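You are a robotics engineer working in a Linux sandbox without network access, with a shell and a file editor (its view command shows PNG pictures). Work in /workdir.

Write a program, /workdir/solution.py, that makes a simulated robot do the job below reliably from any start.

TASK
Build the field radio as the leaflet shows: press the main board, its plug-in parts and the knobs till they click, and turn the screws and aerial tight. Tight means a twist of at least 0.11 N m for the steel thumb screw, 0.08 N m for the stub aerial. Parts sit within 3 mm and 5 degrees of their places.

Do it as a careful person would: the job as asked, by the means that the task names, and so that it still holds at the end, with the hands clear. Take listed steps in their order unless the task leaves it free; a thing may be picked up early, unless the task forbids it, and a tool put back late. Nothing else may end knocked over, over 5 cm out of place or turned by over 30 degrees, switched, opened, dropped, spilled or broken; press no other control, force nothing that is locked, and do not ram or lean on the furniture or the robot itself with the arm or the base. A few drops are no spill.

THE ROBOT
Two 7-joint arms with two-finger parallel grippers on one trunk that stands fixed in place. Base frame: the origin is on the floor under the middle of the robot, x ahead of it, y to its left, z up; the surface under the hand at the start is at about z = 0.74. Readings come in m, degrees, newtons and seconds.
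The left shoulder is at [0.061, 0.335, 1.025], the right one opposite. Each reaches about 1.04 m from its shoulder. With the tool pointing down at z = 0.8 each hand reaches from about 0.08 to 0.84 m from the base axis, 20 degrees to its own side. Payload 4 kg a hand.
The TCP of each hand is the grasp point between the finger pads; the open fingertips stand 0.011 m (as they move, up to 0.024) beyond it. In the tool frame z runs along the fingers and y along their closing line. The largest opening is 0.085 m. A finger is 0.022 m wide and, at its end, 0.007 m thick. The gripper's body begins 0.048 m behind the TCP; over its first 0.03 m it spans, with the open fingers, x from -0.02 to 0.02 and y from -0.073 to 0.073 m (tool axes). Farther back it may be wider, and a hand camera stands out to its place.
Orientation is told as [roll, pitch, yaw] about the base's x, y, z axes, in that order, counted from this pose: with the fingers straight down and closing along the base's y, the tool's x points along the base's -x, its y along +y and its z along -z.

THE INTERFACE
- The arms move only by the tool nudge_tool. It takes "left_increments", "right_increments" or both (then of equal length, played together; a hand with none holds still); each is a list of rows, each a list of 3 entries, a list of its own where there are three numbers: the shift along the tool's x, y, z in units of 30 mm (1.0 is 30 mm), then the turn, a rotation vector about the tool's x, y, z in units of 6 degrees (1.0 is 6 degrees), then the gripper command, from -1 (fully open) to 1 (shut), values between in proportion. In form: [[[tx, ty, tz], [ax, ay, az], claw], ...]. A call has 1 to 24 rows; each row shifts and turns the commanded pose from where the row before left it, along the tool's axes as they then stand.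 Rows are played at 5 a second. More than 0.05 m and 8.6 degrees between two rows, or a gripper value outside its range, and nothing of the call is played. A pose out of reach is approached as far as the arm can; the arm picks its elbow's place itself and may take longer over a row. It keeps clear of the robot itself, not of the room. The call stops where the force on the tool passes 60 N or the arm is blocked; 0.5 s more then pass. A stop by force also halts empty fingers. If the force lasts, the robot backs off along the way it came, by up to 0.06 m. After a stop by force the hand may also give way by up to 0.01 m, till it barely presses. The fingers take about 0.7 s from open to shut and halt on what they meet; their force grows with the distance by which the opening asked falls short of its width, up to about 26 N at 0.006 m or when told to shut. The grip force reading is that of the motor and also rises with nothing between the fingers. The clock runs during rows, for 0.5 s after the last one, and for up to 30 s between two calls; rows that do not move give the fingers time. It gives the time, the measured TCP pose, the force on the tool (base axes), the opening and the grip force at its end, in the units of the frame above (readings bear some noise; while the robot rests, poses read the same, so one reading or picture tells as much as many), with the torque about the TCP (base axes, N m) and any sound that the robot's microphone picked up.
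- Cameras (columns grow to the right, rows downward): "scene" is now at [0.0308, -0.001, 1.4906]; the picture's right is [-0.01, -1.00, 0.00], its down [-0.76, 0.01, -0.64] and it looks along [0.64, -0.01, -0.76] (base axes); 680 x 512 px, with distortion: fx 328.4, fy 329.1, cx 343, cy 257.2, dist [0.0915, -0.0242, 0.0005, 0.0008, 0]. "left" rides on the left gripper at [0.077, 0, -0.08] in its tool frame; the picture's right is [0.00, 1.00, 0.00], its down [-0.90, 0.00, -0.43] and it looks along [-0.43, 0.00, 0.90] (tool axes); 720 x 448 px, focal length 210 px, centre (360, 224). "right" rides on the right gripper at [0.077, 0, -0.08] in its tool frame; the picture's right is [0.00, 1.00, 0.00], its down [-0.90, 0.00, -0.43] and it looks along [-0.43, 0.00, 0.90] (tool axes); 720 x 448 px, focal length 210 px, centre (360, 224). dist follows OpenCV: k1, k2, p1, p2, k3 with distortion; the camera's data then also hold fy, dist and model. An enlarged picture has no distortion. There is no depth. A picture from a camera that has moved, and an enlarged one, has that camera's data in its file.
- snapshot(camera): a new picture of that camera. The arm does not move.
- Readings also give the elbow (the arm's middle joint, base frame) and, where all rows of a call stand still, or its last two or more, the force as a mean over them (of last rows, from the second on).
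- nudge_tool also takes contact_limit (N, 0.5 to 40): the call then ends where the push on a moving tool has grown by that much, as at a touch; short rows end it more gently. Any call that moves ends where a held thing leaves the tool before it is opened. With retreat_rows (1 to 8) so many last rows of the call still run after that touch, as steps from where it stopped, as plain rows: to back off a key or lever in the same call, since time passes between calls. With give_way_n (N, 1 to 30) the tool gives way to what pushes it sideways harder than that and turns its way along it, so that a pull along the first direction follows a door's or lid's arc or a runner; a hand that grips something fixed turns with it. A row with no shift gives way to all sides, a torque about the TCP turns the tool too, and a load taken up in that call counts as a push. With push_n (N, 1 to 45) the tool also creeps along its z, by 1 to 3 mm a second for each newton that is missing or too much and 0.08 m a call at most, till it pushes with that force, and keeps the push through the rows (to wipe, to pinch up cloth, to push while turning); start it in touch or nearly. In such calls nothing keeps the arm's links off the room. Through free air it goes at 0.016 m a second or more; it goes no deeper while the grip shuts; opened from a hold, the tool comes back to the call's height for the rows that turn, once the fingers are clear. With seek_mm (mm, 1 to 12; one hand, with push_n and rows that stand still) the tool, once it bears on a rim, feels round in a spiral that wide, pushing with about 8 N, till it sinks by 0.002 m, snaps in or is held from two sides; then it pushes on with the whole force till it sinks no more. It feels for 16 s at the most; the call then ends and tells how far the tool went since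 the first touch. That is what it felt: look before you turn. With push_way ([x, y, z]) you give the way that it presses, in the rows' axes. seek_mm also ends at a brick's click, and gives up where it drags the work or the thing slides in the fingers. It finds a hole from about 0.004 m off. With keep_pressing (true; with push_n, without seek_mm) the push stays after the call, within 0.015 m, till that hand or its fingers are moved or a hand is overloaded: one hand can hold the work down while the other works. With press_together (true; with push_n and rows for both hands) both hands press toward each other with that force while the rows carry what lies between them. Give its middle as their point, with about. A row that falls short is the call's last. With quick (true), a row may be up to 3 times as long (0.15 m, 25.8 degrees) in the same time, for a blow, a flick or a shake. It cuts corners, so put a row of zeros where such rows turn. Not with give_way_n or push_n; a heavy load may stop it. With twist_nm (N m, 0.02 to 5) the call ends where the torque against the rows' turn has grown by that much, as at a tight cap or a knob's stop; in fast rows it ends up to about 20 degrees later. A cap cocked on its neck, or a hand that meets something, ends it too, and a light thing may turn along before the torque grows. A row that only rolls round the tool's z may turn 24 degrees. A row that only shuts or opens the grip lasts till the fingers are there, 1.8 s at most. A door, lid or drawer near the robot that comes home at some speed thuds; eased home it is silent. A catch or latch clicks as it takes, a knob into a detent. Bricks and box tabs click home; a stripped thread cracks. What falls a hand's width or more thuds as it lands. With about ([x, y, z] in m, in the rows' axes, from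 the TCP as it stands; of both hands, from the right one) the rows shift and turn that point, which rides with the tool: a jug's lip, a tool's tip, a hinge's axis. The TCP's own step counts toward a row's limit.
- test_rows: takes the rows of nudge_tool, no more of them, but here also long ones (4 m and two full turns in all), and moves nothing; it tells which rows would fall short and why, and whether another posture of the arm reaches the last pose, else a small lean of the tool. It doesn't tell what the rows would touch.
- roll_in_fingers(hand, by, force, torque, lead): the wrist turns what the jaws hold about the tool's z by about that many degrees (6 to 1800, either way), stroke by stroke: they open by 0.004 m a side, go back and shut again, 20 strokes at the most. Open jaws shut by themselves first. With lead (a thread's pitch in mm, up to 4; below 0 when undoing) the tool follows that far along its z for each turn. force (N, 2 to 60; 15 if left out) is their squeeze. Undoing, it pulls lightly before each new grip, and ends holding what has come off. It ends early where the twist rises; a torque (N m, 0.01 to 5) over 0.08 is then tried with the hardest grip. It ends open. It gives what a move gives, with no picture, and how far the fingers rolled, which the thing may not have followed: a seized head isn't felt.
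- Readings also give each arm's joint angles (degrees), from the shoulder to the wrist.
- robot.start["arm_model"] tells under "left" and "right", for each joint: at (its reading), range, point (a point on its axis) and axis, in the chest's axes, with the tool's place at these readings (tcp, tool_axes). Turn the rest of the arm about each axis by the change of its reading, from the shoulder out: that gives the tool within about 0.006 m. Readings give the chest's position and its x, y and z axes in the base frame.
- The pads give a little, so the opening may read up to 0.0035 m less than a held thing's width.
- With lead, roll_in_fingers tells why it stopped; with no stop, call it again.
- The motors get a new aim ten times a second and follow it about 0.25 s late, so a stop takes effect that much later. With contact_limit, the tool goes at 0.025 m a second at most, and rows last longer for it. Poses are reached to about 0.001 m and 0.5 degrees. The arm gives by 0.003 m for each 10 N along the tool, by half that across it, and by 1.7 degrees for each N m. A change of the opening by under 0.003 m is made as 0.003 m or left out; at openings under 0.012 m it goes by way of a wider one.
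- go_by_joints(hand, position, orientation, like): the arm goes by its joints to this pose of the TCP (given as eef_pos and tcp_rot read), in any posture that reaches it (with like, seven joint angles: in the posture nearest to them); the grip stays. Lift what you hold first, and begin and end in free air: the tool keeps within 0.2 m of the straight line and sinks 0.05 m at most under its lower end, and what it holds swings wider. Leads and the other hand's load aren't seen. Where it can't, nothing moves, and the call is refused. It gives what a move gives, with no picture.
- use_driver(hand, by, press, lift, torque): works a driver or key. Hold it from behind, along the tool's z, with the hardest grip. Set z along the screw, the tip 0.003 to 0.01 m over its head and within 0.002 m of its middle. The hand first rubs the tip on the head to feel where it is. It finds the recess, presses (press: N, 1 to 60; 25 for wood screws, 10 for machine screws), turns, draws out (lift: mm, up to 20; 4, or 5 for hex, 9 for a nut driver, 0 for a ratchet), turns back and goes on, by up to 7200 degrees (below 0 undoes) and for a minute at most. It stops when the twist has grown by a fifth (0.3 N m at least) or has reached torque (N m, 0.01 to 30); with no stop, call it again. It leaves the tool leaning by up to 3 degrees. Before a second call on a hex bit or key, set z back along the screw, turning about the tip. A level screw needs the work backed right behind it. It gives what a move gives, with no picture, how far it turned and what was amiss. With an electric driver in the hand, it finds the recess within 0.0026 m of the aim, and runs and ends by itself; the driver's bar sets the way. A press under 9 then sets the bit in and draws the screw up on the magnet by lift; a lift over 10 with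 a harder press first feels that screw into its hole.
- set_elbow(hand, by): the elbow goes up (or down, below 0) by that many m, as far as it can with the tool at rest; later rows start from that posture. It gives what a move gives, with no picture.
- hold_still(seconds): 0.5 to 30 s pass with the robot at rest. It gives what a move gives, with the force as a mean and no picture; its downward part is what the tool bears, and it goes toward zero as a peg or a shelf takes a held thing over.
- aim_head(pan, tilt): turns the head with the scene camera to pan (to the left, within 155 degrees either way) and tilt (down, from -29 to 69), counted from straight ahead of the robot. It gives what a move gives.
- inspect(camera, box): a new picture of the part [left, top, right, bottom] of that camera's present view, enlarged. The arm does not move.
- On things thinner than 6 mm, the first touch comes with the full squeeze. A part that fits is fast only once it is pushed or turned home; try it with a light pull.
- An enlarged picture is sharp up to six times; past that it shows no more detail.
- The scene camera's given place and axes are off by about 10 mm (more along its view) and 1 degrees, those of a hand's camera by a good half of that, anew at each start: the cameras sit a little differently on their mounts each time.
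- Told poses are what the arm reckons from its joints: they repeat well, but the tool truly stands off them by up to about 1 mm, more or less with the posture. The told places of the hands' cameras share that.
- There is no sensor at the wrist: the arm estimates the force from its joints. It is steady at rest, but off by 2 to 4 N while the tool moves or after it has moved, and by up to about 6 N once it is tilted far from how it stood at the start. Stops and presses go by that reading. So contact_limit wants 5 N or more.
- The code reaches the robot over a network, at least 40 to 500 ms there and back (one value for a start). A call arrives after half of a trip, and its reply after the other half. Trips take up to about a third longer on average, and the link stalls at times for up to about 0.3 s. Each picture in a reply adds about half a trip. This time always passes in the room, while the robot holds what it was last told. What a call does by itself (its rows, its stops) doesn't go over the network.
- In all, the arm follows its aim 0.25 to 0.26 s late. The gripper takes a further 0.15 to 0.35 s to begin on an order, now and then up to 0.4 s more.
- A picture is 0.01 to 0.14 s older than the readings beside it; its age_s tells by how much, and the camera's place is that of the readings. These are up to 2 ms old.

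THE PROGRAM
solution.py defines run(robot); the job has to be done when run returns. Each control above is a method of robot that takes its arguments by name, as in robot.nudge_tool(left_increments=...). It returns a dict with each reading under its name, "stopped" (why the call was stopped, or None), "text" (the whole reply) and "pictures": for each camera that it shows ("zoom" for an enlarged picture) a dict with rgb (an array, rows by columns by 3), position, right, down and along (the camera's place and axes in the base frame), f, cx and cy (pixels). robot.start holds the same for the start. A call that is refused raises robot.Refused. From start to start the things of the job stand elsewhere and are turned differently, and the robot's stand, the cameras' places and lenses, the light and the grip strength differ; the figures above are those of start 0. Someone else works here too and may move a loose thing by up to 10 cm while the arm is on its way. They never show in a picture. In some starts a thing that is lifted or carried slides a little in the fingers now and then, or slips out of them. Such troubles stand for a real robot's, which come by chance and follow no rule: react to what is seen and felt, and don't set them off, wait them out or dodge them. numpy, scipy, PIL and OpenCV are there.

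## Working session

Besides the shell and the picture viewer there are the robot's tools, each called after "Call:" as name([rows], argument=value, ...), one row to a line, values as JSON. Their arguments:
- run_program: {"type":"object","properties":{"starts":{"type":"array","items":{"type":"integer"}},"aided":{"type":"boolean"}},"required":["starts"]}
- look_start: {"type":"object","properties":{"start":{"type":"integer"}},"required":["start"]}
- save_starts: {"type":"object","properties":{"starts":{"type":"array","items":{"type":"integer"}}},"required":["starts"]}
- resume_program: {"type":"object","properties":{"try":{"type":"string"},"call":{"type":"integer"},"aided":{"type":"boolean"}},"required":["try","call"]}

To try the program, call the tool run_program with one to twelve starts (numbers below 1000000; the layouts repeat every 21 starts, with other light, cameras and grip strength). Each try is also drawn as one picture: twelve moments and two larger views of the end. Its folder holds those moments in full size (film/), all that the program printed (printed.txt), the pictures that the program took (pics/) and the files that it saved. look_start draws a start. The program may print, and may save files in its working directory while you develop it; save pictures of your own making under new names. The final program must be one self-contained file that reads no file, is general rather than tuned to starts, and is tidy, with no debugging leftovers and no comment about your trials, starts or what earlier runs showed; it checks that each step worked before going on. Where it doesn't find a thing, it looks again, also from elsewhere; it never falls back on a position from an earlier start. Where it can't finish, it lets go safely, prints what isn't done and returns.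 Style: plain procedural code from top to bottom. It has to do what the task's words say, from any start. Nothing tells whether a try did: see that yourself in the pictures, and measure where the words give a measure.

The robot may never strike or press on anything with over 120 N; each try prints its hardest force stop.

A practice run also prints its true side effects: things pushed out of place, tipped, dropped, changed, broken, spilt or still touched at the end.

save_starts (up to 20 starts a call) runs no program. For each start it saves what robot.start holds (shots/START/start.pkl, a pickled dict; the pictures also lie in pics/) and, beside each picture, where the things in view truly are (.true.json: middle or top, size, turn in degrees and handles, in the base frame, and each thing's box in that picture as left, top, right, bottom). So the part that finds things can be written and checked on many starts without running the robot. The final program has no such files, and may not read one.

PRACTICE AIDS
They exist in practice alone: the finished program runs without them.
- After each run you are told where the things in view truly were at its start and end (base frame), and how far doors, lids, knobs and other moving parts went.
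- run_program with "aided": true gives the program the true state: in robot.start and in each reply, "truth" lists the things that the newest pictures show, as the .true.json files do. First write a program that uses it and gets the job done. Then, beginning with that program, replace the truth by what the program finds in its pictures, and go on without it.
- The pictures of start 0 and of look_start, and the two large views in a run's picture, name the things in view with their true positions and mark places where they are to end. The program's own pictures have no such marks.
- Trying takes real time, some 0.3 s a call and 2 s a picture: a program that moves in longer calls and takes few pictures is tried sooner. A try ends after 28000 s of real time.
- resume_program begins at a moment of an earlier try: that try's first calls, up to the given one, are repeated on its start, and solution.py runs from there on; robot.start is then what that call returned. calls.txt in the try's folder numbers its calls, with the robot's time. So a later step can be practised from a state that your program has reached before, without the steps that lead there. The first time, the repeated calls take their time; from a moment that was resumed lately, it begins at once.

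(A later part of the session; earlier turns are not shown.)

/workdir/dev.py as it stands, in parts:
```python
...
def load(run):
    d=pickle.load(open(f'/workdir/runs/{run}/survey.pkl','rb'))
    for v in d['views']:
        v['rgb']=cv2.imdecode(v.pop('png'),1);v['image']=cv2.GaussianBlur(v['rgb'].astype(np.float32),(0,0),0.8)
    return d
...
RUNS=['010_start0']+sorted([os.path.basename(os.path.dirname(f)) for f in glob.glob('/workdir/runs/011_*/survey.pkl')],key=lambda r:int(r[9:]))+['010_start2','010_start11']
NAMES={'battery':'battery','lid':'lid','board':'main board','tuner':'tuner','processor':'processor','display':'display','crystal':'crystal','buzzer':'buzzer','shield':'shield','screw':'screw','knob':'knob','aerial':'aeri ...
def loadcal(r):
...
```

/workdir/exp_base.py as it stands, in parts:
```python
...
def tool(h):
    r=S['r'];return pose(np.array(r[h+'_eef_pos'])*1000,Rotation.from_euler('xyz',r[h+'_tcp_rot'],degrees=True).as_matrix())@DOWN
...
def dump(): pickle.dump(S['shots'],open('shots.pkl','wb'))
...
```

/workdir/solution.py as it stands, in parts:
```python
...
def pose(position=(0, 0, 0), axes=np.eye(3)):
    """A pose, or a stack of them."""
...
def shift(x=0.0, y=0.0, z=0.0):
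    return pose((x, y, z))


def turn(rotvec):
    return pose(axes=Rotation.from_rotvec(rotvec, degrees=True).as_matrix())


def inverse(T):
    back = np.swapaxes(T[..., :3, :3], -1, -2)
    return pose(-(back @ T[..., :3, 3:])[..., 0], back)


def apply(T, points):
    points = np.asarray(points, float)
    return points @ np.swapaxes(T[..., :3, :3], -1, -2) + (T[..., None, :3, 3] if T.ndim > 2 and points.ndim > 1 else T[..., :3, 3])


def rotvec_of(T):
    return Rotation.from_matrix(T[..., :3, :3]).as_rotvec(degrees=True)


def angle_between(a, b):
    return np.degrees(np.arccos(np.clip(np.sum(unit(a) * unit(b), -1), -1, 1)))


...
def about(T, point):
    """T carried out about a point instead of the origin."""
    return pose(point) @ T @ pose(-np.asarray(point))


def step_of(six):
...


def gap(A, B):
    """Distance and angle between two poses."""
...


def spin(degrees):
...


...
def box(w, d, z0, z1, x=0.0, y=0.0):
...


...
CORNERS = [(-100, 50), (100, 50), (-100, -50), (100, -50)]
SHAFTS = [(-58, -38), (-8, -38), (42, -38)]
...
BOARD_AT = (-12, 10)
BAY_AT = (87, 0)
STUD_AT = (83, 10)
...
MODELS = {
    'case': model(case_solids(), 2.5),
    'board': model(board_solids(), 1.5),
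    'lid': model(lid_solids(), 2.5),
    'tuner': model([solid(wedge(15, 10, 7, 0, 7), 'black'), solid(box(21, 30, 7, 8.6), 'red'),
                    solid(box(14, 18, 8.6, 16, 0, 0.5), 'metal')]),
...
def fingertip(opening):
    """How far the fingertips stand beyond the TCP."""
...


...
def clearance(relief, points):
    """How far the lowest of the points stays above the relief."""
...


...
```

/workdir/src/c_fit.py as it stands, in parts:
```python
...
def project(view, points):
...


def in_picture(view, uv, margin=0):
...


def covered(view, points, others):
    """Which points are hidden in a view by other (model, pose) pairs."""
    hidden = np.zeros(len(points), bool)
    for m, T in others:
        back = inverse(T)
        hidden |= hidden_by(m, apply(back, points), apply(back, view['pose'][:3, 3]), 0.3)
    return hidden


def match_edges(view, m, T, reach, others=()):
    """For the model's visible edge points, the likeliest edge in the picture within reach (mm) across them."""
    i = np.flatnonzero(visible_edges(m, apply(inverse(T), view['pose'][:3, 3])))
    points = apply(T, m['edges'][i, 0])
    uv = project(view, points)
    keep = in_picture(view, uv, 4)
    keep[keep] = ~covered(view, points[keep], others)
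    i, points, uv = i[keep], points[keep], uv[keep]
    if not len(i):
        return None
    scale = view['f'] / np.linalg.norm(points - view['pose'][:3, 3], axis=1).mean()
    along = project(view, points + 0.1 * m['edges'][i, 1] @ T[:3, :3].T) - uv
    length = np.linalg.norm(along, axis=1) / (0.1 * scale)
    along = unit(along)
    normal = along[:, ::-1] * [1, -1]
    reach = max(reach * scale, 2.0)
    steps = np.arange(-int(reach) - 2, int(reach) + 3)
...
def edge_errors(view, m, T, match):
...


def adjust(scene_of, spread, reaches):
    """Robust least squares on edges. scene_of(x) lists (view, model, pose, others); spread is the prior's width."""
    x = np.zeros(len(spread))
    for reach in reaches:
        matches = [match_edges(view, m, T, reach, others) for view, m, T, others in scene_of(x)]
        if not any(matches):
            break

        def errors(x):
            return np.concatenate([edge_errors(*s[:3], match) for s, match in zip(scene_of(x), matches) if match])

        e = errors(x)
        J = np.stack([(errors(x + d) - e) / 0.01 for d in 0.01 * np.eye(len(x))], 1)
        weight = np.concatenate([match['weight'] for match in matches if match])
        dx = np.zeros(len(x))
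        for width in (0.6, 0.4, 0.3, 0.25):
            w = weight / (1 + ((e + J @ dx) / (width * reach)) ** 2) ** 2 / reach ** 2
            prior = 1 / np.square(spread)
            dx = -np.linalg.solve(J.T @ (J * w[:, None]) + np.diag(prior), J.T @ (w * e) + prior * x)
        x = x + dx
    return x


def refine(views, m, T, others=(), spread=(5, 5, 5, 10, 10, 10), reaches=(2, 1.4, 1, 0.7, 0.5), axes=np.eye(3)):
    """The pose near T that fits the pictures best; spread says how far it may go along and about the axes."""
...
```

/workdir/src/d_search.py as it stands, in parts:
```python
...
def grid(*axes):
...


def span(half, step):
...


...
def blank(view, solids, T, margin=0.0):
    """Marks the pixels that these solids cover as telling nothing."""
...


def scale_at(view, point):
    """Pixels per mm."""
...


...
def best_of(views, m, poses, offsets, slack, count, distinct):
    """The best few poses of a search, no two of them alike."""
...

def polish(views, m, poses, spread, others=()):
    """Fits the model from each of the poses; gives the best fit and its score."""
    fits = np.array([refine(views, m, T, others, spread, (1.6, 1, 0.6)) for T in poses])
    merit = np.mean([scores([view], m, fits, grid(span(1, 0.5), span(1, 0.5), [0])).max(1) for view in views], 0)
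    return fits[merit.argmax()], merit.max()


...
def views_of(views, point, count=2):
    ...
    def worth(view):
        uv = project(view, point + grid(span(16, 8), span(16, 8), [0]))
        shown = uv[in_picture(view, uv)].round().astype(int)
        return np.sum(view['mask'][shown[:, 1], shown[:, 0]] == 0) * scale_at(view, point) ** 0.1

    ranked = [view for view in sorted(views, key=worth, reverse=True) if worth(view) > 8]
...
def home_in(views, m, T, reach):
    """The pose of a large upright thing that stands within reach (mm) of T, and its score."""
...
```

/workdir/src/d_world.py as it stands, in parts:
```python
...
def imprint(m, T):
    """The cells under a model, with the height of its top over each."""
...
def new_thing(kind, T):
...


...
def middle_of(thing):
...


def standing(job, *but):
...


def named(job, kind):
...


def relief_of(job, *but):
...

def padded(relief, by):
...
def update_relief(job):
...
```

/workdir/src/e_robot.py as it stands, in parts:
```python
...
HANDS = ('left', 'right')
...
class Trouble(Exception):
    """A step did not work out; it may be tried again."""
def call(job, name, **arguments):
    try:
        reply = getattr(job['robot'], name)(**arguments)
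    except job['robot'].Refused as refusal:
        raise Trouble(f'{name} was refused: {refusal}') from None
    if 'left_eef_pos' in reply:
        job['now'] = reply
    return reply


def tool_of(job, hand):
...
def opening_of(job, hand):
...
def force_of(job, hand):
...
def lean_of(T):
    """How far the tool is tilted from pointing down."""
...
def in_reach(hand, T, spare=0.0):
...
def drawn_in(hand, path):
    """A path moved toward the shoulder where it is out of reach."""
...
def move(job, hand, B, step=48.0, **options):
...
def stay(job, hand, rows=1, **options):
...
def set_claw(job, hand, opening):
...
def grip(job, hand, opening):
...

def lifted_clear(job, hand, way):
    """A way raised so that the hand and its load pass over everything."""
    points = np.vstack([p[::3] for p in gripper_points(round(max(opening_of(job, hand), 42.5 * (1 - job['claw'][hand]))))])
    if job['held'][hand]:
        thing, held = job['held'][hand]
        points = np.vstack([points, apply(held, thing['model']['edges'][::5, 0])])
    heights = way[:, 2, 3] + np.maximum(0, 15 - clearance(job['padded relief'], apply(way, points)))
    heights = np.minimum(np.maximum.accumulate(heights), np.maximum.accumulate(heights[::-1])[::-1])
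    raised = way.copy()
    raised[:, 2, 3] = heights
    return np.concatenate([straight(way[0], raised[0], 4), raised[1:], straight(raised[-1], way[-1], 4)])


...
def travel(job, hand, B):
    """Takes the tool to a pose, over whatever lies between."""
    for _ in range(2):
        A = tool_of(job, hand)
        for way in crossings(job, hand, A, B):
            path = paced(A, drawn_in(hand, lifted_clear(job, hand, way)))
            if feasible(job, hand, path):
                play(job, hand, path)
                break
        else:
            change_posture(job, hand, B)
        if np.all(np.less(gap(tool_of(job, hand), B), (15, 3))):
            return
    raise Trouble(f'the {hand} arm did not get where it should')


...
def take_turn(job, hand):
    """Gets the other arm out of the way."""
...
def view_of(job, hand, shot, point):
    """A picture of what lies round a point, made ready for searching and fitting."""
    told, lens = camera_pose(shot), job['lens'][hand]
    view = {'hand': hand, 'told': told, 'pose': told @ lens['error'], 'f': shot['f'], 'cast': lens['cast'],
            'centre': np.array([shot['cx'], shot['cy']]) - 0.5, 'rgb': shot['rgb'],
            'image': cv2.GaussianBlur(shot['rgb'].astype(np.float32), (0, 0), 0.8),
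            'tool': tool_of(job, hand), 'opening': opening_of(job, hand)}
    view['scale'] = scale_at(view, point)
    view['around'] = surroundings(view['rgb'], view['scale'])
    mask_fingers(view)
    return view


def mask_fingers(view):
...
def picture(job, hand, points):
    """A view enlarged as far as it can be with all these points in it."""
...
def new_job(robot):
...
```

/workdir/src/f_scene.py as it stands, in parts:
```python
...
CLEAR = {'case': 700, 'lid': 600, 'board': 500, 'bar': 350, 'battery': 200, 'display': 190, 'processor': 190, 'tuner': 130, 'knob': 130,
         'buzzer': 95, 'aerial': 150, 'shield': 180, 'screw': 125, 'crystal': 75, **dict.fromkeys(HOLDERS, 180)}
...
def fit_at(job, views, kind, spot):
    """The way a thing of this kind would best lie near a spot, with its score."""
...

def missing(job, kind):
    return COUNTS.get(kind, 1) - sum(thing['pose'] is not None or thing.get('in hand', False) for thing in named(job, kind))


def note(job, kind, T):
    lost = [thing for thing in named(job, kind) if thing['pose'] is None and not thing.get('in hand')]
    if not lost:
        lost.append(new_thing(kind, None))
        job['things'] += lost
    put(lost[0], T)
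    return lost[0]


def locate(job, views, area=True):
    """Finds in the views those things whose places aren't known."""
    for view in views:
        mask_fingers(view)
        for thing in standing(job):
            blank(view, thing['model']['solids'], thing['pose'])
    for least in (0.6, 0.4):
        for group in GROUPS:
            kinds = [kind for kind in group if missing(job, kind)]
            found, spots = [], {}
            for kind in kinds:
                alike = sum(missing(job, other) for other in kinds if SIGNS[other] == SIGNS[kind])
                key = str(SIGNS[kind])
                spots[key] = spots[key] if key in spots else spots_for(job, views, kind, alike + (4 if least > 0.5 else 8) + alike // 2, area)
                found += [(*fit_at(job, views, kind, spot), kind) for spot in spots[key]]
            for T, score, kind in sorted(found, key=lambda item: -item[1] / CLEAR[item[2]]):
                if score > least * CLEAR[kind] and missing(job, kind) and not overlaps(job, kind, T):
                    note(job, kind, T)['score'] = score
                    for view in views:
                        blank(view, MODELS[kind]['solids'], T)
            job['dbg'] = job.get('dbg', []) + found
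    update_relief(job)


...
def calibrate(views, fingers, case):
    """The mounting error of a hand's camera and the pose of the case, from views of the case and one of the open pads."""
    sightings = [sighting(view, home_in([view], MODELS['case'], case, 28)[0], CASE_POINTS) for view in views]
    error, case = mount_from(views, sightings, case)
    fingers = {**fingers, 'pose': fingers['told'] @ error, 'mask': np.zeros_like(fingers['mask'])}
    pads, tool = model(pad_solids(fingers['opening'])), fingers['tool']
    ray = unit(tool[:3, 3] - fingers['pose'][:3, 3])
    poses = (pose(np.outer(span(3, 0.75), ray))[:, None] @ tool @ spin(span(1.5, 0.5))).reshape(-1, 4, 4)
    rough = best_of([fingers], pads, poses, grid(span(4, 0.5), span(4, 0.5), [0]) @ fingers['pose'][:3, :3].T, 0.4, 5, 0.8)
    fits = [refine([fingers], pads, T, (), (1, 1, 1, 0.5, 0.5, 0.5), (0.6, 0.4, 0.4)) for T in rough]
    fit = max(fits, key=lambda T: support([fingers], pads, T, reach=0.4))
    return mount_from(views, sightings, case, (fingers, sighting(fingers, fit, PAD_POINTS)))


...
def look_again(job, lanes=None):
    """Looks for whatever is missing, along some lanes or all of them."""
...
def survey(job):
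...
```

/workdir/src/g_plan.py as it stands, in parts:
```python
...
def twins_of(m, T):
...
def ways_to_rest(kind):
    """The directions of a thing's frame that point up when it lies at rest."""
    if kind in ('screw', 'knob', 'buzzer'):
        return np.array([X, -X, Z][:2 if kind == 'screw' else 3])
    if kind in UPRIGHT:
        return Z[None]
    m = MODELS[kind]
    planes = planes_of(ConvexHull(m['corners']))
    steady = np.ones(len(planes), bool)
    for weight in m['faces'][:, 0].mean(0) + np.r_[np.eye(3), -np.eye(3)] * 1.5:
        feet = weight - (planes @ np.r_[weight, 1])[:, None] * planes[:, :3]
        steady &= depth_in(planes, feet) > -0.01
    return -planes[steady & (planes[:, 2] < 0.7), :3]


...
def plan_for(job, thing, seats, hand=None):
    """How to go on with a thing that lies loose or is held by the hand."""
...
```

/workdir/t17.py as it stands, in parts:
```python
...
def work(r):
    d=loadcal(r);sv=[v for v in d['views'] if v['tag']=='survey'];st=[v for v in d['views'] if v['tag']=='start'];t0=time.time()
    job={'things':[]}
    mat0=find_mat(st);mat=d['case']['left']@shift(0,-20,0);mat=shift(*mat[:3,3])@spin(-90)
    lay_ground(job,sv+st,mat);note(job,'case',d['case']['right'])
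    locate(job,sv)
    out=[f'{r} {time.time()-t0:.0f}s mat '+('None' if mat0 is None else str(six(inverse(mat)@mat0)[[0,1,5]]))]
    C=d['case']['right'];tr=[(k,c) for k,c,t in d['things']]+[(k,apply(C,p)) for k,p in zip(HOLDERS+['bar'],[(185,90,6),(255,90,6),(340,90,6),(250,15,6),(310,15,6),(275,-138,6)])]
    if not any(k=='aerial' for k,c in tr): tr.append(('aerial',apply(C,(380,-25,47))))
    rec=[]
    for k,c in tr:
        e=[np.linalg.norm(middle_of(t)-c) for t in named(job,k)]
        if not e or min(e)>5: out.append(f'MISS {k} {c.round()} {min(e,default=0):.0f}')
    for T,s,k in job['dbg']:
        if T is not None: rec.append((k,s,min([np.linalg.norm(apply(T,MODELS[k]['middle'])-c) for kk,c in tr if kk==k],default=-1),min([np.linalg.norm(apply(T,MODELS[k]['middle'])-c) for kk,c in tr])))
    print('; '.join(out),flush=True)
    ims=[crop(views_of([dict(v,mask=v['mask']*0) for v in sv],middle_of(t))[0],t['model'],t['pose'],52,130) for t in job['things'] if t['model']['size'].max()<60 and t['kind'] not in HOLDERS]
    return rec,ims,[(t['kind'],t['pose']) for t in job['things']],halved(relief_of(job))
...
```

```bash
cd /workdir && python - <<'E'
s=open('src/c_fit.py').read()
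a=s.index('def covered(');b=s.index('def match_edges')
s=s[:a]+'''def shown(view, uv):
    """Which of these pixels lie in the picture and are not masked."""
    result = in_picture(view, uv, 4)
    result[result] = view['mask'][tuple(uv[result].round().astype(int).T[::-1])] == 0
    return result


'''+s[b:]
s=s.replace("def match_edges(view, m, T, reach, others=()):","def match_edges(view, m, T, reach):")
s=s.replace("""    keep = in_picture(view, uv, 4)
    keep[keep] = ~covered(view, points[keep], others)
    i, points, uv = i[keep], points[keep], uv[keep]
""","""    seen = shown(view, uv)
    i, points, uv = i[seen], points[seen], uv[seen]
""")
a=s.index('def adjust(')
s=s[:a]+'''def refine(views, m, T, spread, reaches, axes=np.eye(3)):
    """The pose near T whose edges fit the pictures best; spread says how far it may go along and about the axes."""
    frame, prior, x = pose(apply(T, m['middle']), axes), 1 / np.square(spread), np.zeros(6)

    def moved(x):
        return frame @ step_of(x) @ inverse(frame) @ T

    def errors(x, matches):
        return np.concatenate([edge_errors(view, m, moved(x), match) for view, match in matches])

    for reach in reaches:
        matches = [(view, match) for view in views if (match := match_edges(view, m, moved(x), reach))]
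        if not matches:
            break
        e = errors(x, matches)
        J = np.stack([(errors(x + d, matches) - e) / 0.01 for d in 0.01 * np.eye(6)], 1)
        weight, dx = np.concatenate([match['weight'] for _, match in matches]), np.zeros(6)
        for width in (0.6, 0.4, 0.3, 0.25):
            w = weight / (1 + ((e + J @ dx) / (width * reach)) ** 2) ** 2 / reach ** 2
            dx = -np.linalg.solve(J.T @ (J * w[:, None]) + np.diag(prior), J.T @ (w * e) + prior * x)
        x = x + dx
    return moved(x)


def support(views, m, T, reach=0.5):
    """The share of the model's visible edges that the pictures bear out."""
    matches = [match for view in views if (match := match_edges(view, m, T, reach))]
    found = sum(np.sum(match['length'] * (match['weight'] > 0.1 * match['length'])
                       * (np.abs(match['offset']) < max(0.7 * reach, 1.2 / match['scale']))) for match in matches)
    return found / max(sum(match['length'].sum() for match in matches), 1)
'''
open('src/c_fit.py','w').write(s)
s=open('src/d_search.py').read()
s=s.replace("def polish(views, m, poses, spread, others=()):","def polish(views, m, poses, spread):").replace("refine(views, m, T, others, spread, (1.6, 1, 0.6))","refine(views, m, T, spread, (1.6, 1, 0.6))")
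s=s.replace("""        uv = project(view, point + grid(span(16, 8), span(16, 8), [0]))
        shown = uv[in_picture(view, uv)].round().astype(int)
        return np.sum(view['mask'][shown[:, 1], shown[:, 0]] == 0) * scale_at(view, point) ** 0.1
""","""        return shown(view, project(view, point + grid(span(16, 8), span(16, 8), [0]))).sum() * scale_at(view, point) ** 0.1
""")
open('src/d_search.py','w').write(s)
s=open('src/f_scene.py').read()
s=s.replace("refine([fingers], pads, T, (), (1, 1,","refine([fingers], pads, T, (1, 1,")
open('src/f_scene.py','w').write(s)
s=open('src/e_robot.py').read()
s=s.replace('''def lifted_clear(job, hand, way):
    """A way raised so that the hand and its load pass over everything."""
    points''','''def headroom(job, hand, tools):
    """How far the hand and its load stay above everything at these poses."""
    points''')
s=s.replace('''    heights = way[:, 2, 3] + np.maximum(0, 15 - clearance(job['padded relief'], apply(way, points)))
''','''    return clearance(job['padded relief'], apply(tools, points))


def lifted_clear(job, hand, way):
    """A way raised so that the hand and its load pass over everything."""
    heights = way[:, 2, 3] + np.maximum(0, 15 - headroom(job, hand, way))
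''')
s=s.replace('''    if 'left_eef_pos' in reply:
''','''    trace(job, name, arguments, reply) #dev
    if 'left_eef_pos' in reply:
''')
s=s.replace('''    raise Trouble(f'the {hand} arm did not get where it should')''','''    job['beyond'][hand].append(B)
    raise Trouble(f'the {hand} arm did not get where it should')''')
open('src/e_robot.py','w').write(s)
E
cat > src/h_job.py <<'E'


# ---------------------------------------------------------------- looking closely

def stereo_views(job, hand, tool, points):
    """Two near views of the points from different sides, with the hand turned as it is at the tool pose."""
    target = points.mean(0)
    offsets = grid(span(100, 25), span(100, 25), (40, 60, 80, 105, 130))
    tools = pose(offsets) @ tool
    cameras = tools @ job['lens'][hand]['told']
    across, down, ahead = apply(inverse(cameras), target).T
    sights = cameras[:, :3, 3] - target
    hidden = clearance(job['padded relief'], target + sights[:, None] * np.linspace(0.35, 1, 12)[:, None]) < 0
    cost = (np.linalg.norm(sights, axis=1) / 80 + (angle_between(sights, Z) - 40).clip(0) / 15 + np.linalg.norm(offsets, axis=1) / 200
            + 10 * (np.abs(across / ahead) - 0.7).clip(0) + 10 * (np.abs(down / ahead + 0.35) - 0.3).clip(0) + 2 * hidden)
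    usable = np.flatnonzero(in_reach(hand, tools, 2) & (headroom(job, hand, tools) > 15))
    if len(usable) < 2:
        job['beyond'][hand].append(tool)
        raise Trouble(f'the {hand} hand finds no room to look')
    pairs = cost[usable, None] + 1.2 * cost[usable] - angle_between(sights[usable, None], sights[usable]).clip(max=28) / 6
    views = []
    for i in np.unravel_index(pairs.argmin(), pairs.shape):
        travel(job, hand, tools[usable[i]])
        views.append(picture(job, hand, points))
    return views


def round_about(point, width):
    return point + box(width, width, -width / 4, width / 4)


def look_closely(job, hand, thing, tool):
    """Measures where a loose thing lies, and finds it anew if it has gone."""
    kind, middle = thing['kind'], middle_of(thing)
    take_turn(job, hand)
    set_claw(job, hand, 85)
    views = stereo_views(job, hand, tool, round_about(middle, thing['model']['size'].max() + 25))
    T, score = fit_at(job, views, kind, middle)
    keep('close', views, kind=kind, T=T, score=score, before=thing['pose']) #dev
    log('close', kind, round(score), None if T is None else np.round(gap(T, thing['pose']), 1)) #dev
    if score > 0.5 * CLEAR[kind]:
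        put(thing, T)
        update_relief(job)
        return
    put(thing, None)
    look_again(job, [middle[1]])
    raise Trouble(f'the {kind} was not where it had been')


def measure_held(job, hand, views):
    """Finds how the thing sits between the fingers."""
    thing, held = job['held'][hand]
    m = thing['model']
    views = [{**view, 'pose': inverse(view['tool']) @ view['pose'], 'mask': 0 * view['mask']} for view in views]
    pinch = fingertip(opening_of(job, hand)) * Z - 5 * Z
    poses = about(turn(grid(span(5, 5), span(20, 4), span(5, 5))), pinch) @ held
    rough = best_of(views, m, poses, grid(span(5, 1), [0], span(5, 1)), 0.6, 4, 1)
    fits = np.array([refine(views, m, T, (1, 0.5, 1, 3, 6, 3), (1.2, 0.8, 0.5, 0.4)) for T in [held, *rough]])
    merit = np.array([support(views, m, T, 0.4) for T in fits])
    best = (merit + 0.04 * (np.arange(len(fits)) == 0)).argmax()
    keep('held', views, kind=thing['kind'], T=fits[best], before=held, fits=fits) #dev
    log('held', thing['kind'], merit.round(2), six_of(fits[best] @ inverse(held), apply(held, m['middle']))) #dev
    job['held'][hand] = thing, fits[best]


def measure_radio(job, base, views):
    """Finds anew where a part of the radio stands, and moves all that is fitted along with it."""
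    for view in views:
        mask_fingers(view)
        for thing in standing(job, base, *named(job, 'case')):
            if thing['done'] and thing['pose'][2, 3] > base['pose'][2, 3]:
                blank(view, thing['model']['solids'], thing['pose'])
        if view['load']:
            blank(view, view['load'][0]['model']['solids'], view['tool'] @ view['load'][1], 4)
    T, score = home_in(views, base['model'], base['pose'], 7)
    T = refine(views, base['model'], T, (1, 1, 1, 0.3, 0.3, 0.5), (0.6, 0.4))
    keep('radio', views, kind=base['kind'], T=T, before=base['pose']) #dev
    log('radio', base['kind'], round(score), round(support(views, base['model'], T), 2), six_of(T @ inverse(base['pose']), base['pose'][:3, 3])) #dev
    change = T @ inverse(base['pose'])
    for thing in standing(job):
        if thing['done']:
            put(thing, change @ thing['pose'])
    update_relief(job)


# ---------------------------------------------------------------- taking and putting down

def lower(job, hand, tool, limit=10):
    """Goes straight down to a pose, the last part of the way ready to stop at a touch; tells how far it fell short."""
    above = shift(z=20) @ tool
    if tool_of(job, hand)[2, 3] > above[2, 3] + 1:
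        travel(job, hand, above)
        move(job, hand, above)
    move(job, hand, tool, 4, contact_limit=limit)
    return tool_of(job, hand)[2, 3] - tool[2, 3]


def rise(job, hand, height):
    move(job, hand, drawn_in(hand, (shift(z=height) @ tool_of(job, hand))[None])[0], 15)


def pick_up(job, thing, seats):
    """Takes hold of a thing with a grip that serves to bring it nearer to a seat; gives the hand."""
    plan = plan_for(job, thing, seats)
    for _ in range(3):
        hand = plan['hand']
        look_closely(job, hand, thing, plan['tool'])
        plan = plan_for(job, thing, seats, hand)
        if plan['hand'] == hand and gap(plan['tool'], tool_of(job, hand))[1] < 40:
            break
    hand = plan['hand']
    take_turn(job, hand)
    set_claw(job, hand, plan['width'] + plan['spare'])
    short = lower(job, hand, plan['tool'])
    if short < 2:
        grip(job, hand, 0)
    log('pick', thing['kind'], hand, 'short', round(short, 1), 'width', plan['width'], opening_of(job, hand), 'lean', lean_of(plan['tool']).round()) #dev
    if short >= 2 or abs(opening_of(job, hand) - plan['width']) > 3:
        grip(job, hand, plan['width'] + plan['spare'])
        rise(job, hand, 40)
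        raise Trouble(f"the fingers missed the {thing['kind']}")
    job['held'][hand] = thing, inverse(plan['grip'])
    put(thing, None)
    update_relief(job)
    rise(job, hand, 35)
    measure_held(job, hand, [picture(job, hand, held_points(job, hand))])
    return hand


def held_points(job, hand):
    thing, held = job['held'][hand]
    return round_about(apply(tool_of(job, hand) @ held, thing['model']['middle']), thing['model']['size'].max() + 8)


def let_go(job, hand):
    thing, held = job['held'][hand]
    T = tool_of(job, hand) @ held
    grip(job, hand, opening_of(job, hand) + TIGHT)
    job['held'][hand] = None
    put(thing, T)
    update_relief(job)
    rise(job, hand, 40)


def line_up(job, hand, base, seat, measure):
    """Holds the thing just above a seat, which is given in the frame of its base; gives the tool's pose when it is home."""
    thing = job['held'][hand][0]

    def home():
        return base['pose'] @ seat @ inverse(job['held'][hand][1])

    points = round_about(apply(base['pose'] @ seat, np.zeros(3)), max(90, thing['model']['size'].max() + 50))
    views = stereo_views(job, hand, home(), points)
    measure(job, base, views)
    lift = 5 - clearance(padded(relief_of(job), 2), apply(base['pose'] @ seat, thing['model']['edges'][:, 0]))
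    travel(job, hand, shift(z=lift) @ home())
    views.append(picture(job, hand, points))
    measure(job, base, views)
    measure_held(job, hand, [picture(job, hand, held_points(job, hand))])
    move(job, hand, shift(z=lift) @ home())
    return home()


def measure_bar(job, bar, views):
    for view in views:
        blank(view, view['load'][0]['model']['solids'], view['tool'] @ view['load'][1], 4)
    T, score = home_in(views, bar['model'], bar['pose'], 7)
    keep('bar', views, kind='bar', T=T, before=bar['pose']) #dev
    log('bar', round(score), six_of(T @ inverse(bar['pose']), bar['pose'][:3, 3])) #dev
    put(bar, T)


def set_down(job, hand, place):
    """Puts the held thing on the mat, or a screw into the bar."""
    thing, held = job['held'][hand]
    if thing['kind'] == 'screw' and place[2, 2] > 0.9:
        bar = named(job, 'bar')[0]
        short = lower(job, hand, line_up(job, hand, bar, inverse(bar['pose']) @ place, measure_bar), 6)
        log('in bar, short', round(short, 1)) #dev
        if short > 4:
            press(job, hand, 8, seek_mm=3)
    else:
        travel(job, hand, shift(z=25) @ place @ inverse(held))
        measure_held(job, hand, [picture(job, hand, held_points(job, hand))])
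        short = lower(job, hand, shift(z=-2) @ place @ inverse(job['held'][hand][1]), 5)
        log('set down, short', round(short, 1)) #dev
    let_go(job, hand)


def press(job, hand, force, rows=8, **options):
    """Pushes straight down."""
    return stay(job, hand, rows, push_n=force, push_way=(-tool_of(job, hand)[2, :3]).tolist(), **options)


def fetch(job, thing, seats):
    """Gets a thing into a hand with a grip that suits one of the seats; gives the hand and that seat."""
    for _ in range(6):
        hand = pick_up(job, thing, seats)
        plan = plan_for(job, thing, seats, hand)
        if plan['seated']:
            return hand, plan['goal']
        set_down(job, hand, plan['goal'])
    raise Trouble(f"the {thing['kind']} found no good grip")


# ---------------------------------------------------------------- the leaflet's steps

# For each part: what it is fitted to, and where.
SEATS = {'board': ('case', [shift(*BOARD_AT, 9)]),
         'display': ('board', [shift(56, 0, 2.6)]), 'processor': ('board', [shift(-18, 0, 2.6)]), 'tuner': ('board', [shift(-52, 0, 2.6)]),
         'crystal': ('board', [shift(5, 0, 2.6)]), 'buzzer': ('board', [shift(25, 0, 2.6)]),
         'battery': ('case', [shift(*BAY_AT, 3)]), 'shield': ('board', [shift(-52, 0, 1.6)]),
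         'lid': ('case', [shift(z=32)]),
         'screw': ('lid', [shift(x, y, -2) for x, y in CORNERS]),
         'knob': ('lid', [shift(x, y, 7.5) for x, y in SHAFTS]),
         'aerial': ('lid', [shift(*STUD_AT, 10)])}
E
cat > devhooks.py <<'E'


# DEV HOOKS
import pickle, os, time
np.set_printoptions(precision=2, suppress=True, linewidth=200)
DEV = {'calls': 0, 'n': 0, 'time': 0, 'truth': {}, 'cpu': time.process_time()}
START = int(os.getcwd().split('start')[-1].split('_')[0]) if 'start' in os.getcwd() else -1
def log(*a):
    with open('log.txt', 'a') as f: print(f"[{DEV['calls']} {DEV['time']:.0f}s]", *a, file=f)
def six_of(D, at):
    return np.r_[apply(D, at) - at, rotvec_of(D)].round(1)
def keep(tag, views, **data):
    DEV['n'] += 1
    os.makedirs('k', exist_ok=True)
    vs = [{**{a: b for a, b in v.items() if a not in ('image', 'rgb', 'colours', 'around', 'mask', 'load')}, 'png': cv2.imencode('.png', v['rgb'], [cv2.IMWRITE_PNG_COMPRESSION, 1])[1],
           'mask': cv2.imencode('.png', v['mask'])[1], 'load': v['load'] and (v['load'][0]['kind'], v['load'][1])} for v in views]
    pickle.dump(dict(views=vs, truth=DEV['truth'], **data), open(f"k/{DEV['calls']:04d}_{tag}_{data.get('kind', '')}.pkl", 'wb'))
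def trace(job, name, arguments, reply):
    DEV['calls'] += 1
    DEV['time'] = reply.get('time', DEV['time'])
    for t in reply.get('truth', []): DEV['truth'][t['name']] = t
    options = {k: v for k, v in arguments.items() if not k.endswith('increments') and k != 'push_way'}
    with open('texts.txt', 'a') as f: print(DEV['calls'], name, options, reply['text'], file=f)
    if name in ('inspect', 'snapshot'): return
    if name == 'test_rows':
        if 'every row' not in reply['text']: log('test_rows', reply['text'][:300].replace('\n', ' '))
        return
    extra = [l for l in reply['text'].split('\n') if not re.match(r'(time|left_|right_|chest|head pan|truth)', l)]
    if options or reply['stopped'] or 'sound' in reply['text']:
        hand = arguments.get('hand') or ('left' if 'left_increments' in arguments else 'right')
        log(' ', name, options, 'z', round(tool_of(job, hand)[2, 3], 1), 'F', force_of(job, hand), 'w', round(opening_of(job, hand), 1), '|', ' '.join(extra)[:400])
def truth_of(word):
    return [(t['name'], np.round(np.array(t['centre']) * 1000).tolist(), t.get('yaw'), t.get('tilt')) for t in DEV['truth'].values() if word in t['name']]
def checkpoint(job, tag=''):
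    things = [{k: v for k, v in t.items() if k not in ('model', 'imprint')} for t in job['things']]
    held = {h: v and ([t is v[0] for t in job['things']].index(True), v[1]) for h, v in job['held'].items()}
    state = {k: v for k, v in job.items() if k not in ('robot', 'now', 'things', 'padded relief', 'held', 'dbg', 'ground', 'bench')}
    import zlib
    pickle.dump((state, things, held, DEV['calls'], zlib.compress(pickle.dumps((job['ground'], job['bench'])), 1)), open(f"ck_{DEV['calls']:04d}.pkl", 'wb'))
    log('CHECKPOINT', tag, 'cpu', round(time.process_time() - DEV['cpu']))
def restore(robot, path):
    import zlib
    job, things, held, DEV['calls'], blob = pickle.load(open(path, 'rb'))
    job['ground'], job['bench'] = pickle.loads(zlib.decompress(blob))
    job.update(robot=robot, now=robot and robot.start, things=[{**t, **new_thing(t['kind'], t['pose']), 'done': t['done']} for t in things])
    job['held'] = {h: v and (job['things'][v[0]], v[1]) for h, v in held.items()}
    update_relief(job)
    return job
E
cat > build.py <<'E'
import glob,sys,re
src=''.join(open(f).read() for f in sorted(glob.glob('/workdir/src/[a-z]_*.py')))
if len(sys.argv)>1 and sys.argv[1]=='final':
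    src=''.join(l for l in src.splitlines(True) if not l.rstrip().endswith('#dev'))
else:
    src+=open('/workdir/devhooks.py').read()+''.join('\n\n'+open(f).read() for f in sys.argv[1:])
open('/workdir/solution.py','w').write(src)
compile(src,'solution.py','exec')
E
python - <<'E'
s=open('/workdir/src/e_robot.py').read()
s=s.replace("'tool': tool_of(job, hand), 'opening': opening_of(job, hand)}","'tool': tool_of(job, hand), 'opening': opening_of(job, hand), 'load': job['held'][hand]}")
open('/workdir/src/e_robot.py','w').write(s)
s=open('/workdir/src/f_scene.py').read()
s=s.replace("sum(thing['pose'] is not None or thing.get('in hand', False) for thing in named(job, kind))","len(named(job, kind)) + len(lost(job, kind))")
s=s.replace('''    lost = [thing for thing in named(job, kind) if thing['pose'] is None and not thing.get('in hand')]
    if not lost:
        lost.append(new_thing(kind, None))
        job['things'] += lost
    put(lost[0], T)
    return lost[0]
''','''    if not lost(job, kind):
        job['things'].append(new_thing(kind, None))
    thing = lost(job, kind)[0]
    put(thing, T)
    return thing
''')
s=s.replace("def missing(job, kind):",'''def lost(job, kind):
    held = [load[0] for load in job['held'].values() if load]
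    return [thing for thing in named(job, kind) if thing['pose'] is None and not any(thing is other for other in held)]


def missing(job, kind):''')
s=s.replace("            job['dbg'] = job.get('dbg', []) + found\n","            job['dbg'] = job.get('dbg', []) + found #dev\n")
open('/workdir/src/f_scene.py','w').write(s)
s=open('/workdir/t17.py').read()
s=s.replace("job={'things':[]}","job={'things':[],'held':{}}")
open('/workdir/t17.py','w').write(s)
s=open('/workdir/t19.py').read()
s=s.replace("job={'things':[]}","job={'things':[],'held':{}}")
open('/workdir/t19.py','w').write(s)
E
tail -42 t17.out | cut -c1-200
cat > t23.py <<'E'
from dev import *
import time,sys,dev
res=pickle.load(open('loc.pkl','rb'))
dev.log=lambda *a: LOG.append(a)
for r in [RUNS[int(i)] for i in sys.argv[1:]] or RUNS:
    things=res[r][2];cal=pickle.load(open('cal.pkl','rb'))[r]
    job={'things':[new_thing(k,T) for k,T in things],'held':dict.fromkeys(HANDS),'beyond':{h:[] for h in HANDS}}
    C=named(job,'case')[0]['pose'];mat=shift(*(C@shift(0,-20,0))[:3,3])@spin(-90);job['mat']=mat
    g=np.full(PLAN_SIZE,mat[2,3]-12,np.float32);c,h=imprint(MODELS['mat'],mat);g[c]=h;job['ground']=g
    out=[]
    for kind,(base,seats) in SEATS.items():
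        seats=list(seats)
        for th in named(job,kind):
            B=named(job,base)[0]['pose'];S=np.concatenate([twins_of(th['model'],B@s) for s in seats]);LOG=[];t0=time.time()
            try:
                p=plan_for(job,th,S);rt=LOG[-1][3]
                out.append(f"{kind}:{p['cost']:.1f}"+''.join(f"{'/' if i%2==0 else '>'}{x[0][0] if i%2==0 else ''}{x[2]}" for i,x in enumerate(rt))+f"({time.time()-t0:.0f}s)")
                i=np.argmin([np.linalg.norm((B@s)[:3,3]-rt[-1][1]) for s in seats])
            except Trouble as e: out.append(f"{kind}:FAIL({time.time()-t0:.0f}s)@{middle_of(th).round()}");i=0
            put(th,B@seats.pop(i))
    print(r,' '.join(out),flush=True)
E
export OMP_NUM_THREADS=1 OPENBLAS_NUM_THREADS=1; time python t23.py 0 1
```

```text
010_start0 36s mat [-1.89 -2.87  0.  ]
011_start1 38s mat [-5.75 -1.58  0.  ]; MISS screw [ 567. -165.  767.] 63; MISS tuner holder [ 795. -164.  758.] 100; MISS crystal holder [ 720. -230.  758.] 98
011_start3 30s mat [-0.89  0.76  0.19]; MISS crystal [ 575. -264.  758.] 335; MISS shield [524.  57. 762.] 8
011_start4 30s mat [-0.91  3.75 -0.  ]; MISS tuner holder [ 796. -116.  758.] 100; MISS crystal holder [ 722. -181.  758.] 98
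011_start5 27s mat [ 0.53 -2.68 -0.  ]
011_start6 31s mat [-0.05 -3.1   0.33]; MISS aerial [ 685. -212.  799.] 5
011_start7 27s mat [-0.12 -1.96  0.  ]; MISS crystal [527.  10. 758.] 6; MISS screw [507. -10. 748.] 6
011_start8 31s mat [-2.39 -3.44  0.43]; MISS tuner holder [ 795. -116.  758.] 100; MISS crystal holder [ 721. -181.  758.] 100
011_start9 32s mat [-2.52 -1.38 -0.  ]; MISS tuner holder [ 795. -166.  759.] 98; MISS crystal holder [ 720. -231.  759.] 100
011_start10 36s mat [-0.87  1.43  0.18]
011_start12 29s mat [-0.58 -1.02 -0.  ]
011_start13 31s mat [ 0.24 -0.43  0.  ]; MISS tuner holder [ 795. -115.  758.] 100; MISS crystal holder [ 720. -181.  758.] 98
011_start14 31s mat [-2.22 -2.42 -0.  ]; MISS tuner holder [796. -67. 759.] 99; MISS crystal holder [ 721. -133.  759.] 99
010_start2 29s mat [0.18 0.08 0.28]; MISS tuner holder [797. -67. 758.] 5
010_start11 32s mat [ 1.61 -1.52  0.  ]; MISS knob [ 483. -231.  749.] 273; MISS tuner holder [795.  33. 759.] 97; MISS display holder [ 795. -122.  759.] 0; MISS crystal holder [720. -32. 759.] 100
lid 15 good [608. 620. 658. 691.] 707.0 bad on others [] bad on nothing [109, 104, -50]
board 16 good [343. 505. 522. 523.] 533.0 bad on others [] bad on nothing []
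bar 15 good [317. 336. 353. 357.] 379.0 bad on others [-39, -40, -47] bad on nothing [2, -4, -14]
battery 17 good [ 95.  95. 105. 105.] 220.0 bad on others [16, -5, -11] bad on nothing [40, 38, 11]
display 15 good [117. 162. 169. 188.] 223.0 bad on others [-28, -43, -48] bad on nothing [6, 5, 2]
processor 15 good [137. 161. 167. 170.] 210.0 bad on others [54, 24, 23] bad on nothing [26]
tuner 15 good [ 89. 110. 114. 124.] 137.0 bad on others [32, 28, 22] bad on nothing [29, 11, 10]
tuner holder 14 good [125. 139. 141. 149.] 161.0 bad on others [158, 154, 149] bad on nothing [50, 5, 3]
processor holder 15 good [148. 154. 164. 165.] 168.0 bad on others [149, 148, 147] bad on nothing [56, 6, 2]
display holder 16 good [119. 168. 177. 182.] 189.0 bad on others [127, 119, 118] bad on nothing [48, 29, 17]
crystal holder 15 good [130. 140. 146. 146.] 156.0 bad on others [169, 167, 166] bad on nothing [40, 13, 11]
buzzer holder 15 good [121. 123. 125. 126.] 132.0 bad on others [115, 113, 111] bad on nothing [36, 20, 16]
knob 45 good [84. 93. 96. 98.] 135.0 bad on others [92, 74, 72] bad on nothing [112, 65, 62]
buzzer 17 good [55. 55. 56. 56.] 99.0 bad on others [91, 65, 62] bad on nothing [62, 61, 60]
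aerial 17 good [142. 143. 150. 150.] 163.0 bad on others [] bad on nothing [30, 29, 24]
shield 16 good [79. 79. 89. 89.] 150.0 bad on others [35, 34, 33] bad on nothing [35, 35, 35]
screw 58 good [77. 78. 92. 93.] 129.0 bad on others [80, 74, 74] bad on nothing [92, 54, 53]
crystal 16 good [43. 43. 44. 44.] 69.0 bad on others [67, 67, 67] bad on nothing [89, 78, 65]
miss 011_start1 screw [ 567. -165.  767.]
false 011_start3 crystal [509.  64. 771.]
false 011_start3 shield [517.  55. 757.]
miss 011_start3 crystal [ 575. -264.  758.]
miss 011_start3 shield [524.  57. 762.]
false 010_start11 knob [ 793. -111.  763.]
miss 010_start11 knob [ 483. -231.  749.]
010_start0 board:0.9/l0>0(0s) display:1.1/r13>0(0s) processor:1.9/r10>10(0s) tuner:6.6/r1>0/l0>0(2s) crystal:9.3/l58>30/l5>5(7s) buzzer:FAIL(4s)@[ 884. -241.  748.] battery:1.5/r2>0(0s) shield:4.4/l11>10/l0>0(2s) lid:0.8/l10>10(0s) screw:8.5/r40>50/r1>0(2s) screw:12.5/r0>0/l40>51/l1>0(2s) screw:9.5/r56>39/r6>5(1s) screw:12.7/r6>0/r40>51/l6>5(2s) knob:0.2/r1>0(1s) knob:0.4/r10>10(1s) knob:5.1/l29>60(0s) aerial:0.1/r5>5(0s)
011_start1 board:0.9/l0>0(0s) display:2.9/r20>20(0s) processor:7.8/r20>20/l0>0(2s) tuner:1.3/l2>0(0s) crystal:FAIL(1s)@[541.  25. 758.] buzzer:0.8/l15>10(0s) battery:3.4/l19>20(0s) shield:0.9/l26>0(0s) lid:0.9/l10>10(0s) screw:9.5/r51>40/r1>0(4s) screw:12.8/r11>10/l40>50/l1>0(1s) screw:9.0/r29>61/l6>5(2s) knob:0.2/r1>0(1s) knob:0.2/r1>0(1s) knob:0.2/l1>0(1s) aerial:0.1/r5>5(0s)
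real	0m39.754s
user	0m37.957s
sys	0m1.259s
```

```bash
cd /workdir && python - <<'E'
s=open('src/g_plan.py').read()
s=s.replace("return np.array([X, -X, Z][:2 if kind == 'screw' else 3])","return np.array([X, -X, Z, -Z][:2 if kind == 'screw' else 4])")
s=s.replace("-planes[steady & (planes[:, 2] < 0.7), :3]","-planes[steady, :3]")
open('src/g_plan.py','w').write(s)
E
cat > e3.py <<'E'
import traceback
def show(job, hand, word):
    call(job, 'snapshot', camera=hand); log('TRUTH', truth_of(word))
def step(job, kind, seat_list):
    base = named(job, SEATS[kind][0])[0]
    thing = [t for t in named(job, kind) if not t['done'] and t['pose'] is not None][0]
    seats = np.concatenate([twins_of(thing['model'], base['pose'] @ s) for s in seat_list])
    hand, goal = fetch(job, thing, seats)
    seat = inverse(base['pose']) @ goal
    seat_list.pop(int(np.argmin([gap(seat, s)[0] for s in seat_list])))
    home = line_up(job, hand, base, seat, measure_radio)
    checkpoint(job, kind + ' lined up ' + hand); log('home', home[:3, 3], 'lean', lean_of(home), 'base', base['pose'][:3, 3]); job['home'] = home
    show(job, hand, kind)
    log('SHORT', lower(job, hand, home, 6))
    if kind in ('screw', 'aerial'):
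        press(job, hand, 5); log('SHORT', tool_of(job, hand)[2, 3] - home[2, 3])
        show(job, hand, kind)
        for _ in range(3):
            r = call(job, 'roll_in_fingers', hand=hand, by=1080, torque=0.15, lead=1.0)
            log('SHORT', tool_of(job, hand)[2, 3] - home[2, 3]); show(job, hand, kind)
            if 'twist' in r['text']: break
        job['claw'][hand] = 1 - opening_of(job, hand) / 42.5
    else:
        for force in (10, 18, 26, 34):
            r = press(job, hand, force); log('SHORT', tool_of(job, hand)[2, 3] - home[2, 3])
            if 'click' in r['text']: break
    let_go(job, hand)
    put(thing, base['pose'] @ seat); thing['done'] = True; update_relief(job)
    picture(job, hand, round_about(middle_of(thing), 70)); show(job, hand, kind)
    checkpoint(job, kind + ' done')
def run(robot):
    job = new_job(robot)
    for t in robot.start.get('truth', []): DEV['truth'][t['name']] = t
    survey(job)
    log([(t['kind'], middle_of(t).round().tolist(), round(t.get('score', 0))) for t in job['things']], [six_of(job['lens'][h]['error'], np.zeros(3)) for h in HANDS])
    checkpoint(job, 'survey')
    order = ['board', 'display', 'processor', 'tuner', 'buzzer', 'crystal', 'battery', 'shield'] if START in (4, 5) else ['lid', 'screw', 'screw', 'knob', 'aerial']
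    free = {k: list(v[1]) for k, v in SEATS.items()}
    for kind in order:
        try: step(job, kind, free[kind])
        except Exception:
            log('FAILED', kind, traceback.format_exc()[-700:])
            if kind in ('board', 'lid') or any(job['held'].values()): return
E
python build.py e3.py
```

```text
(no output)
```

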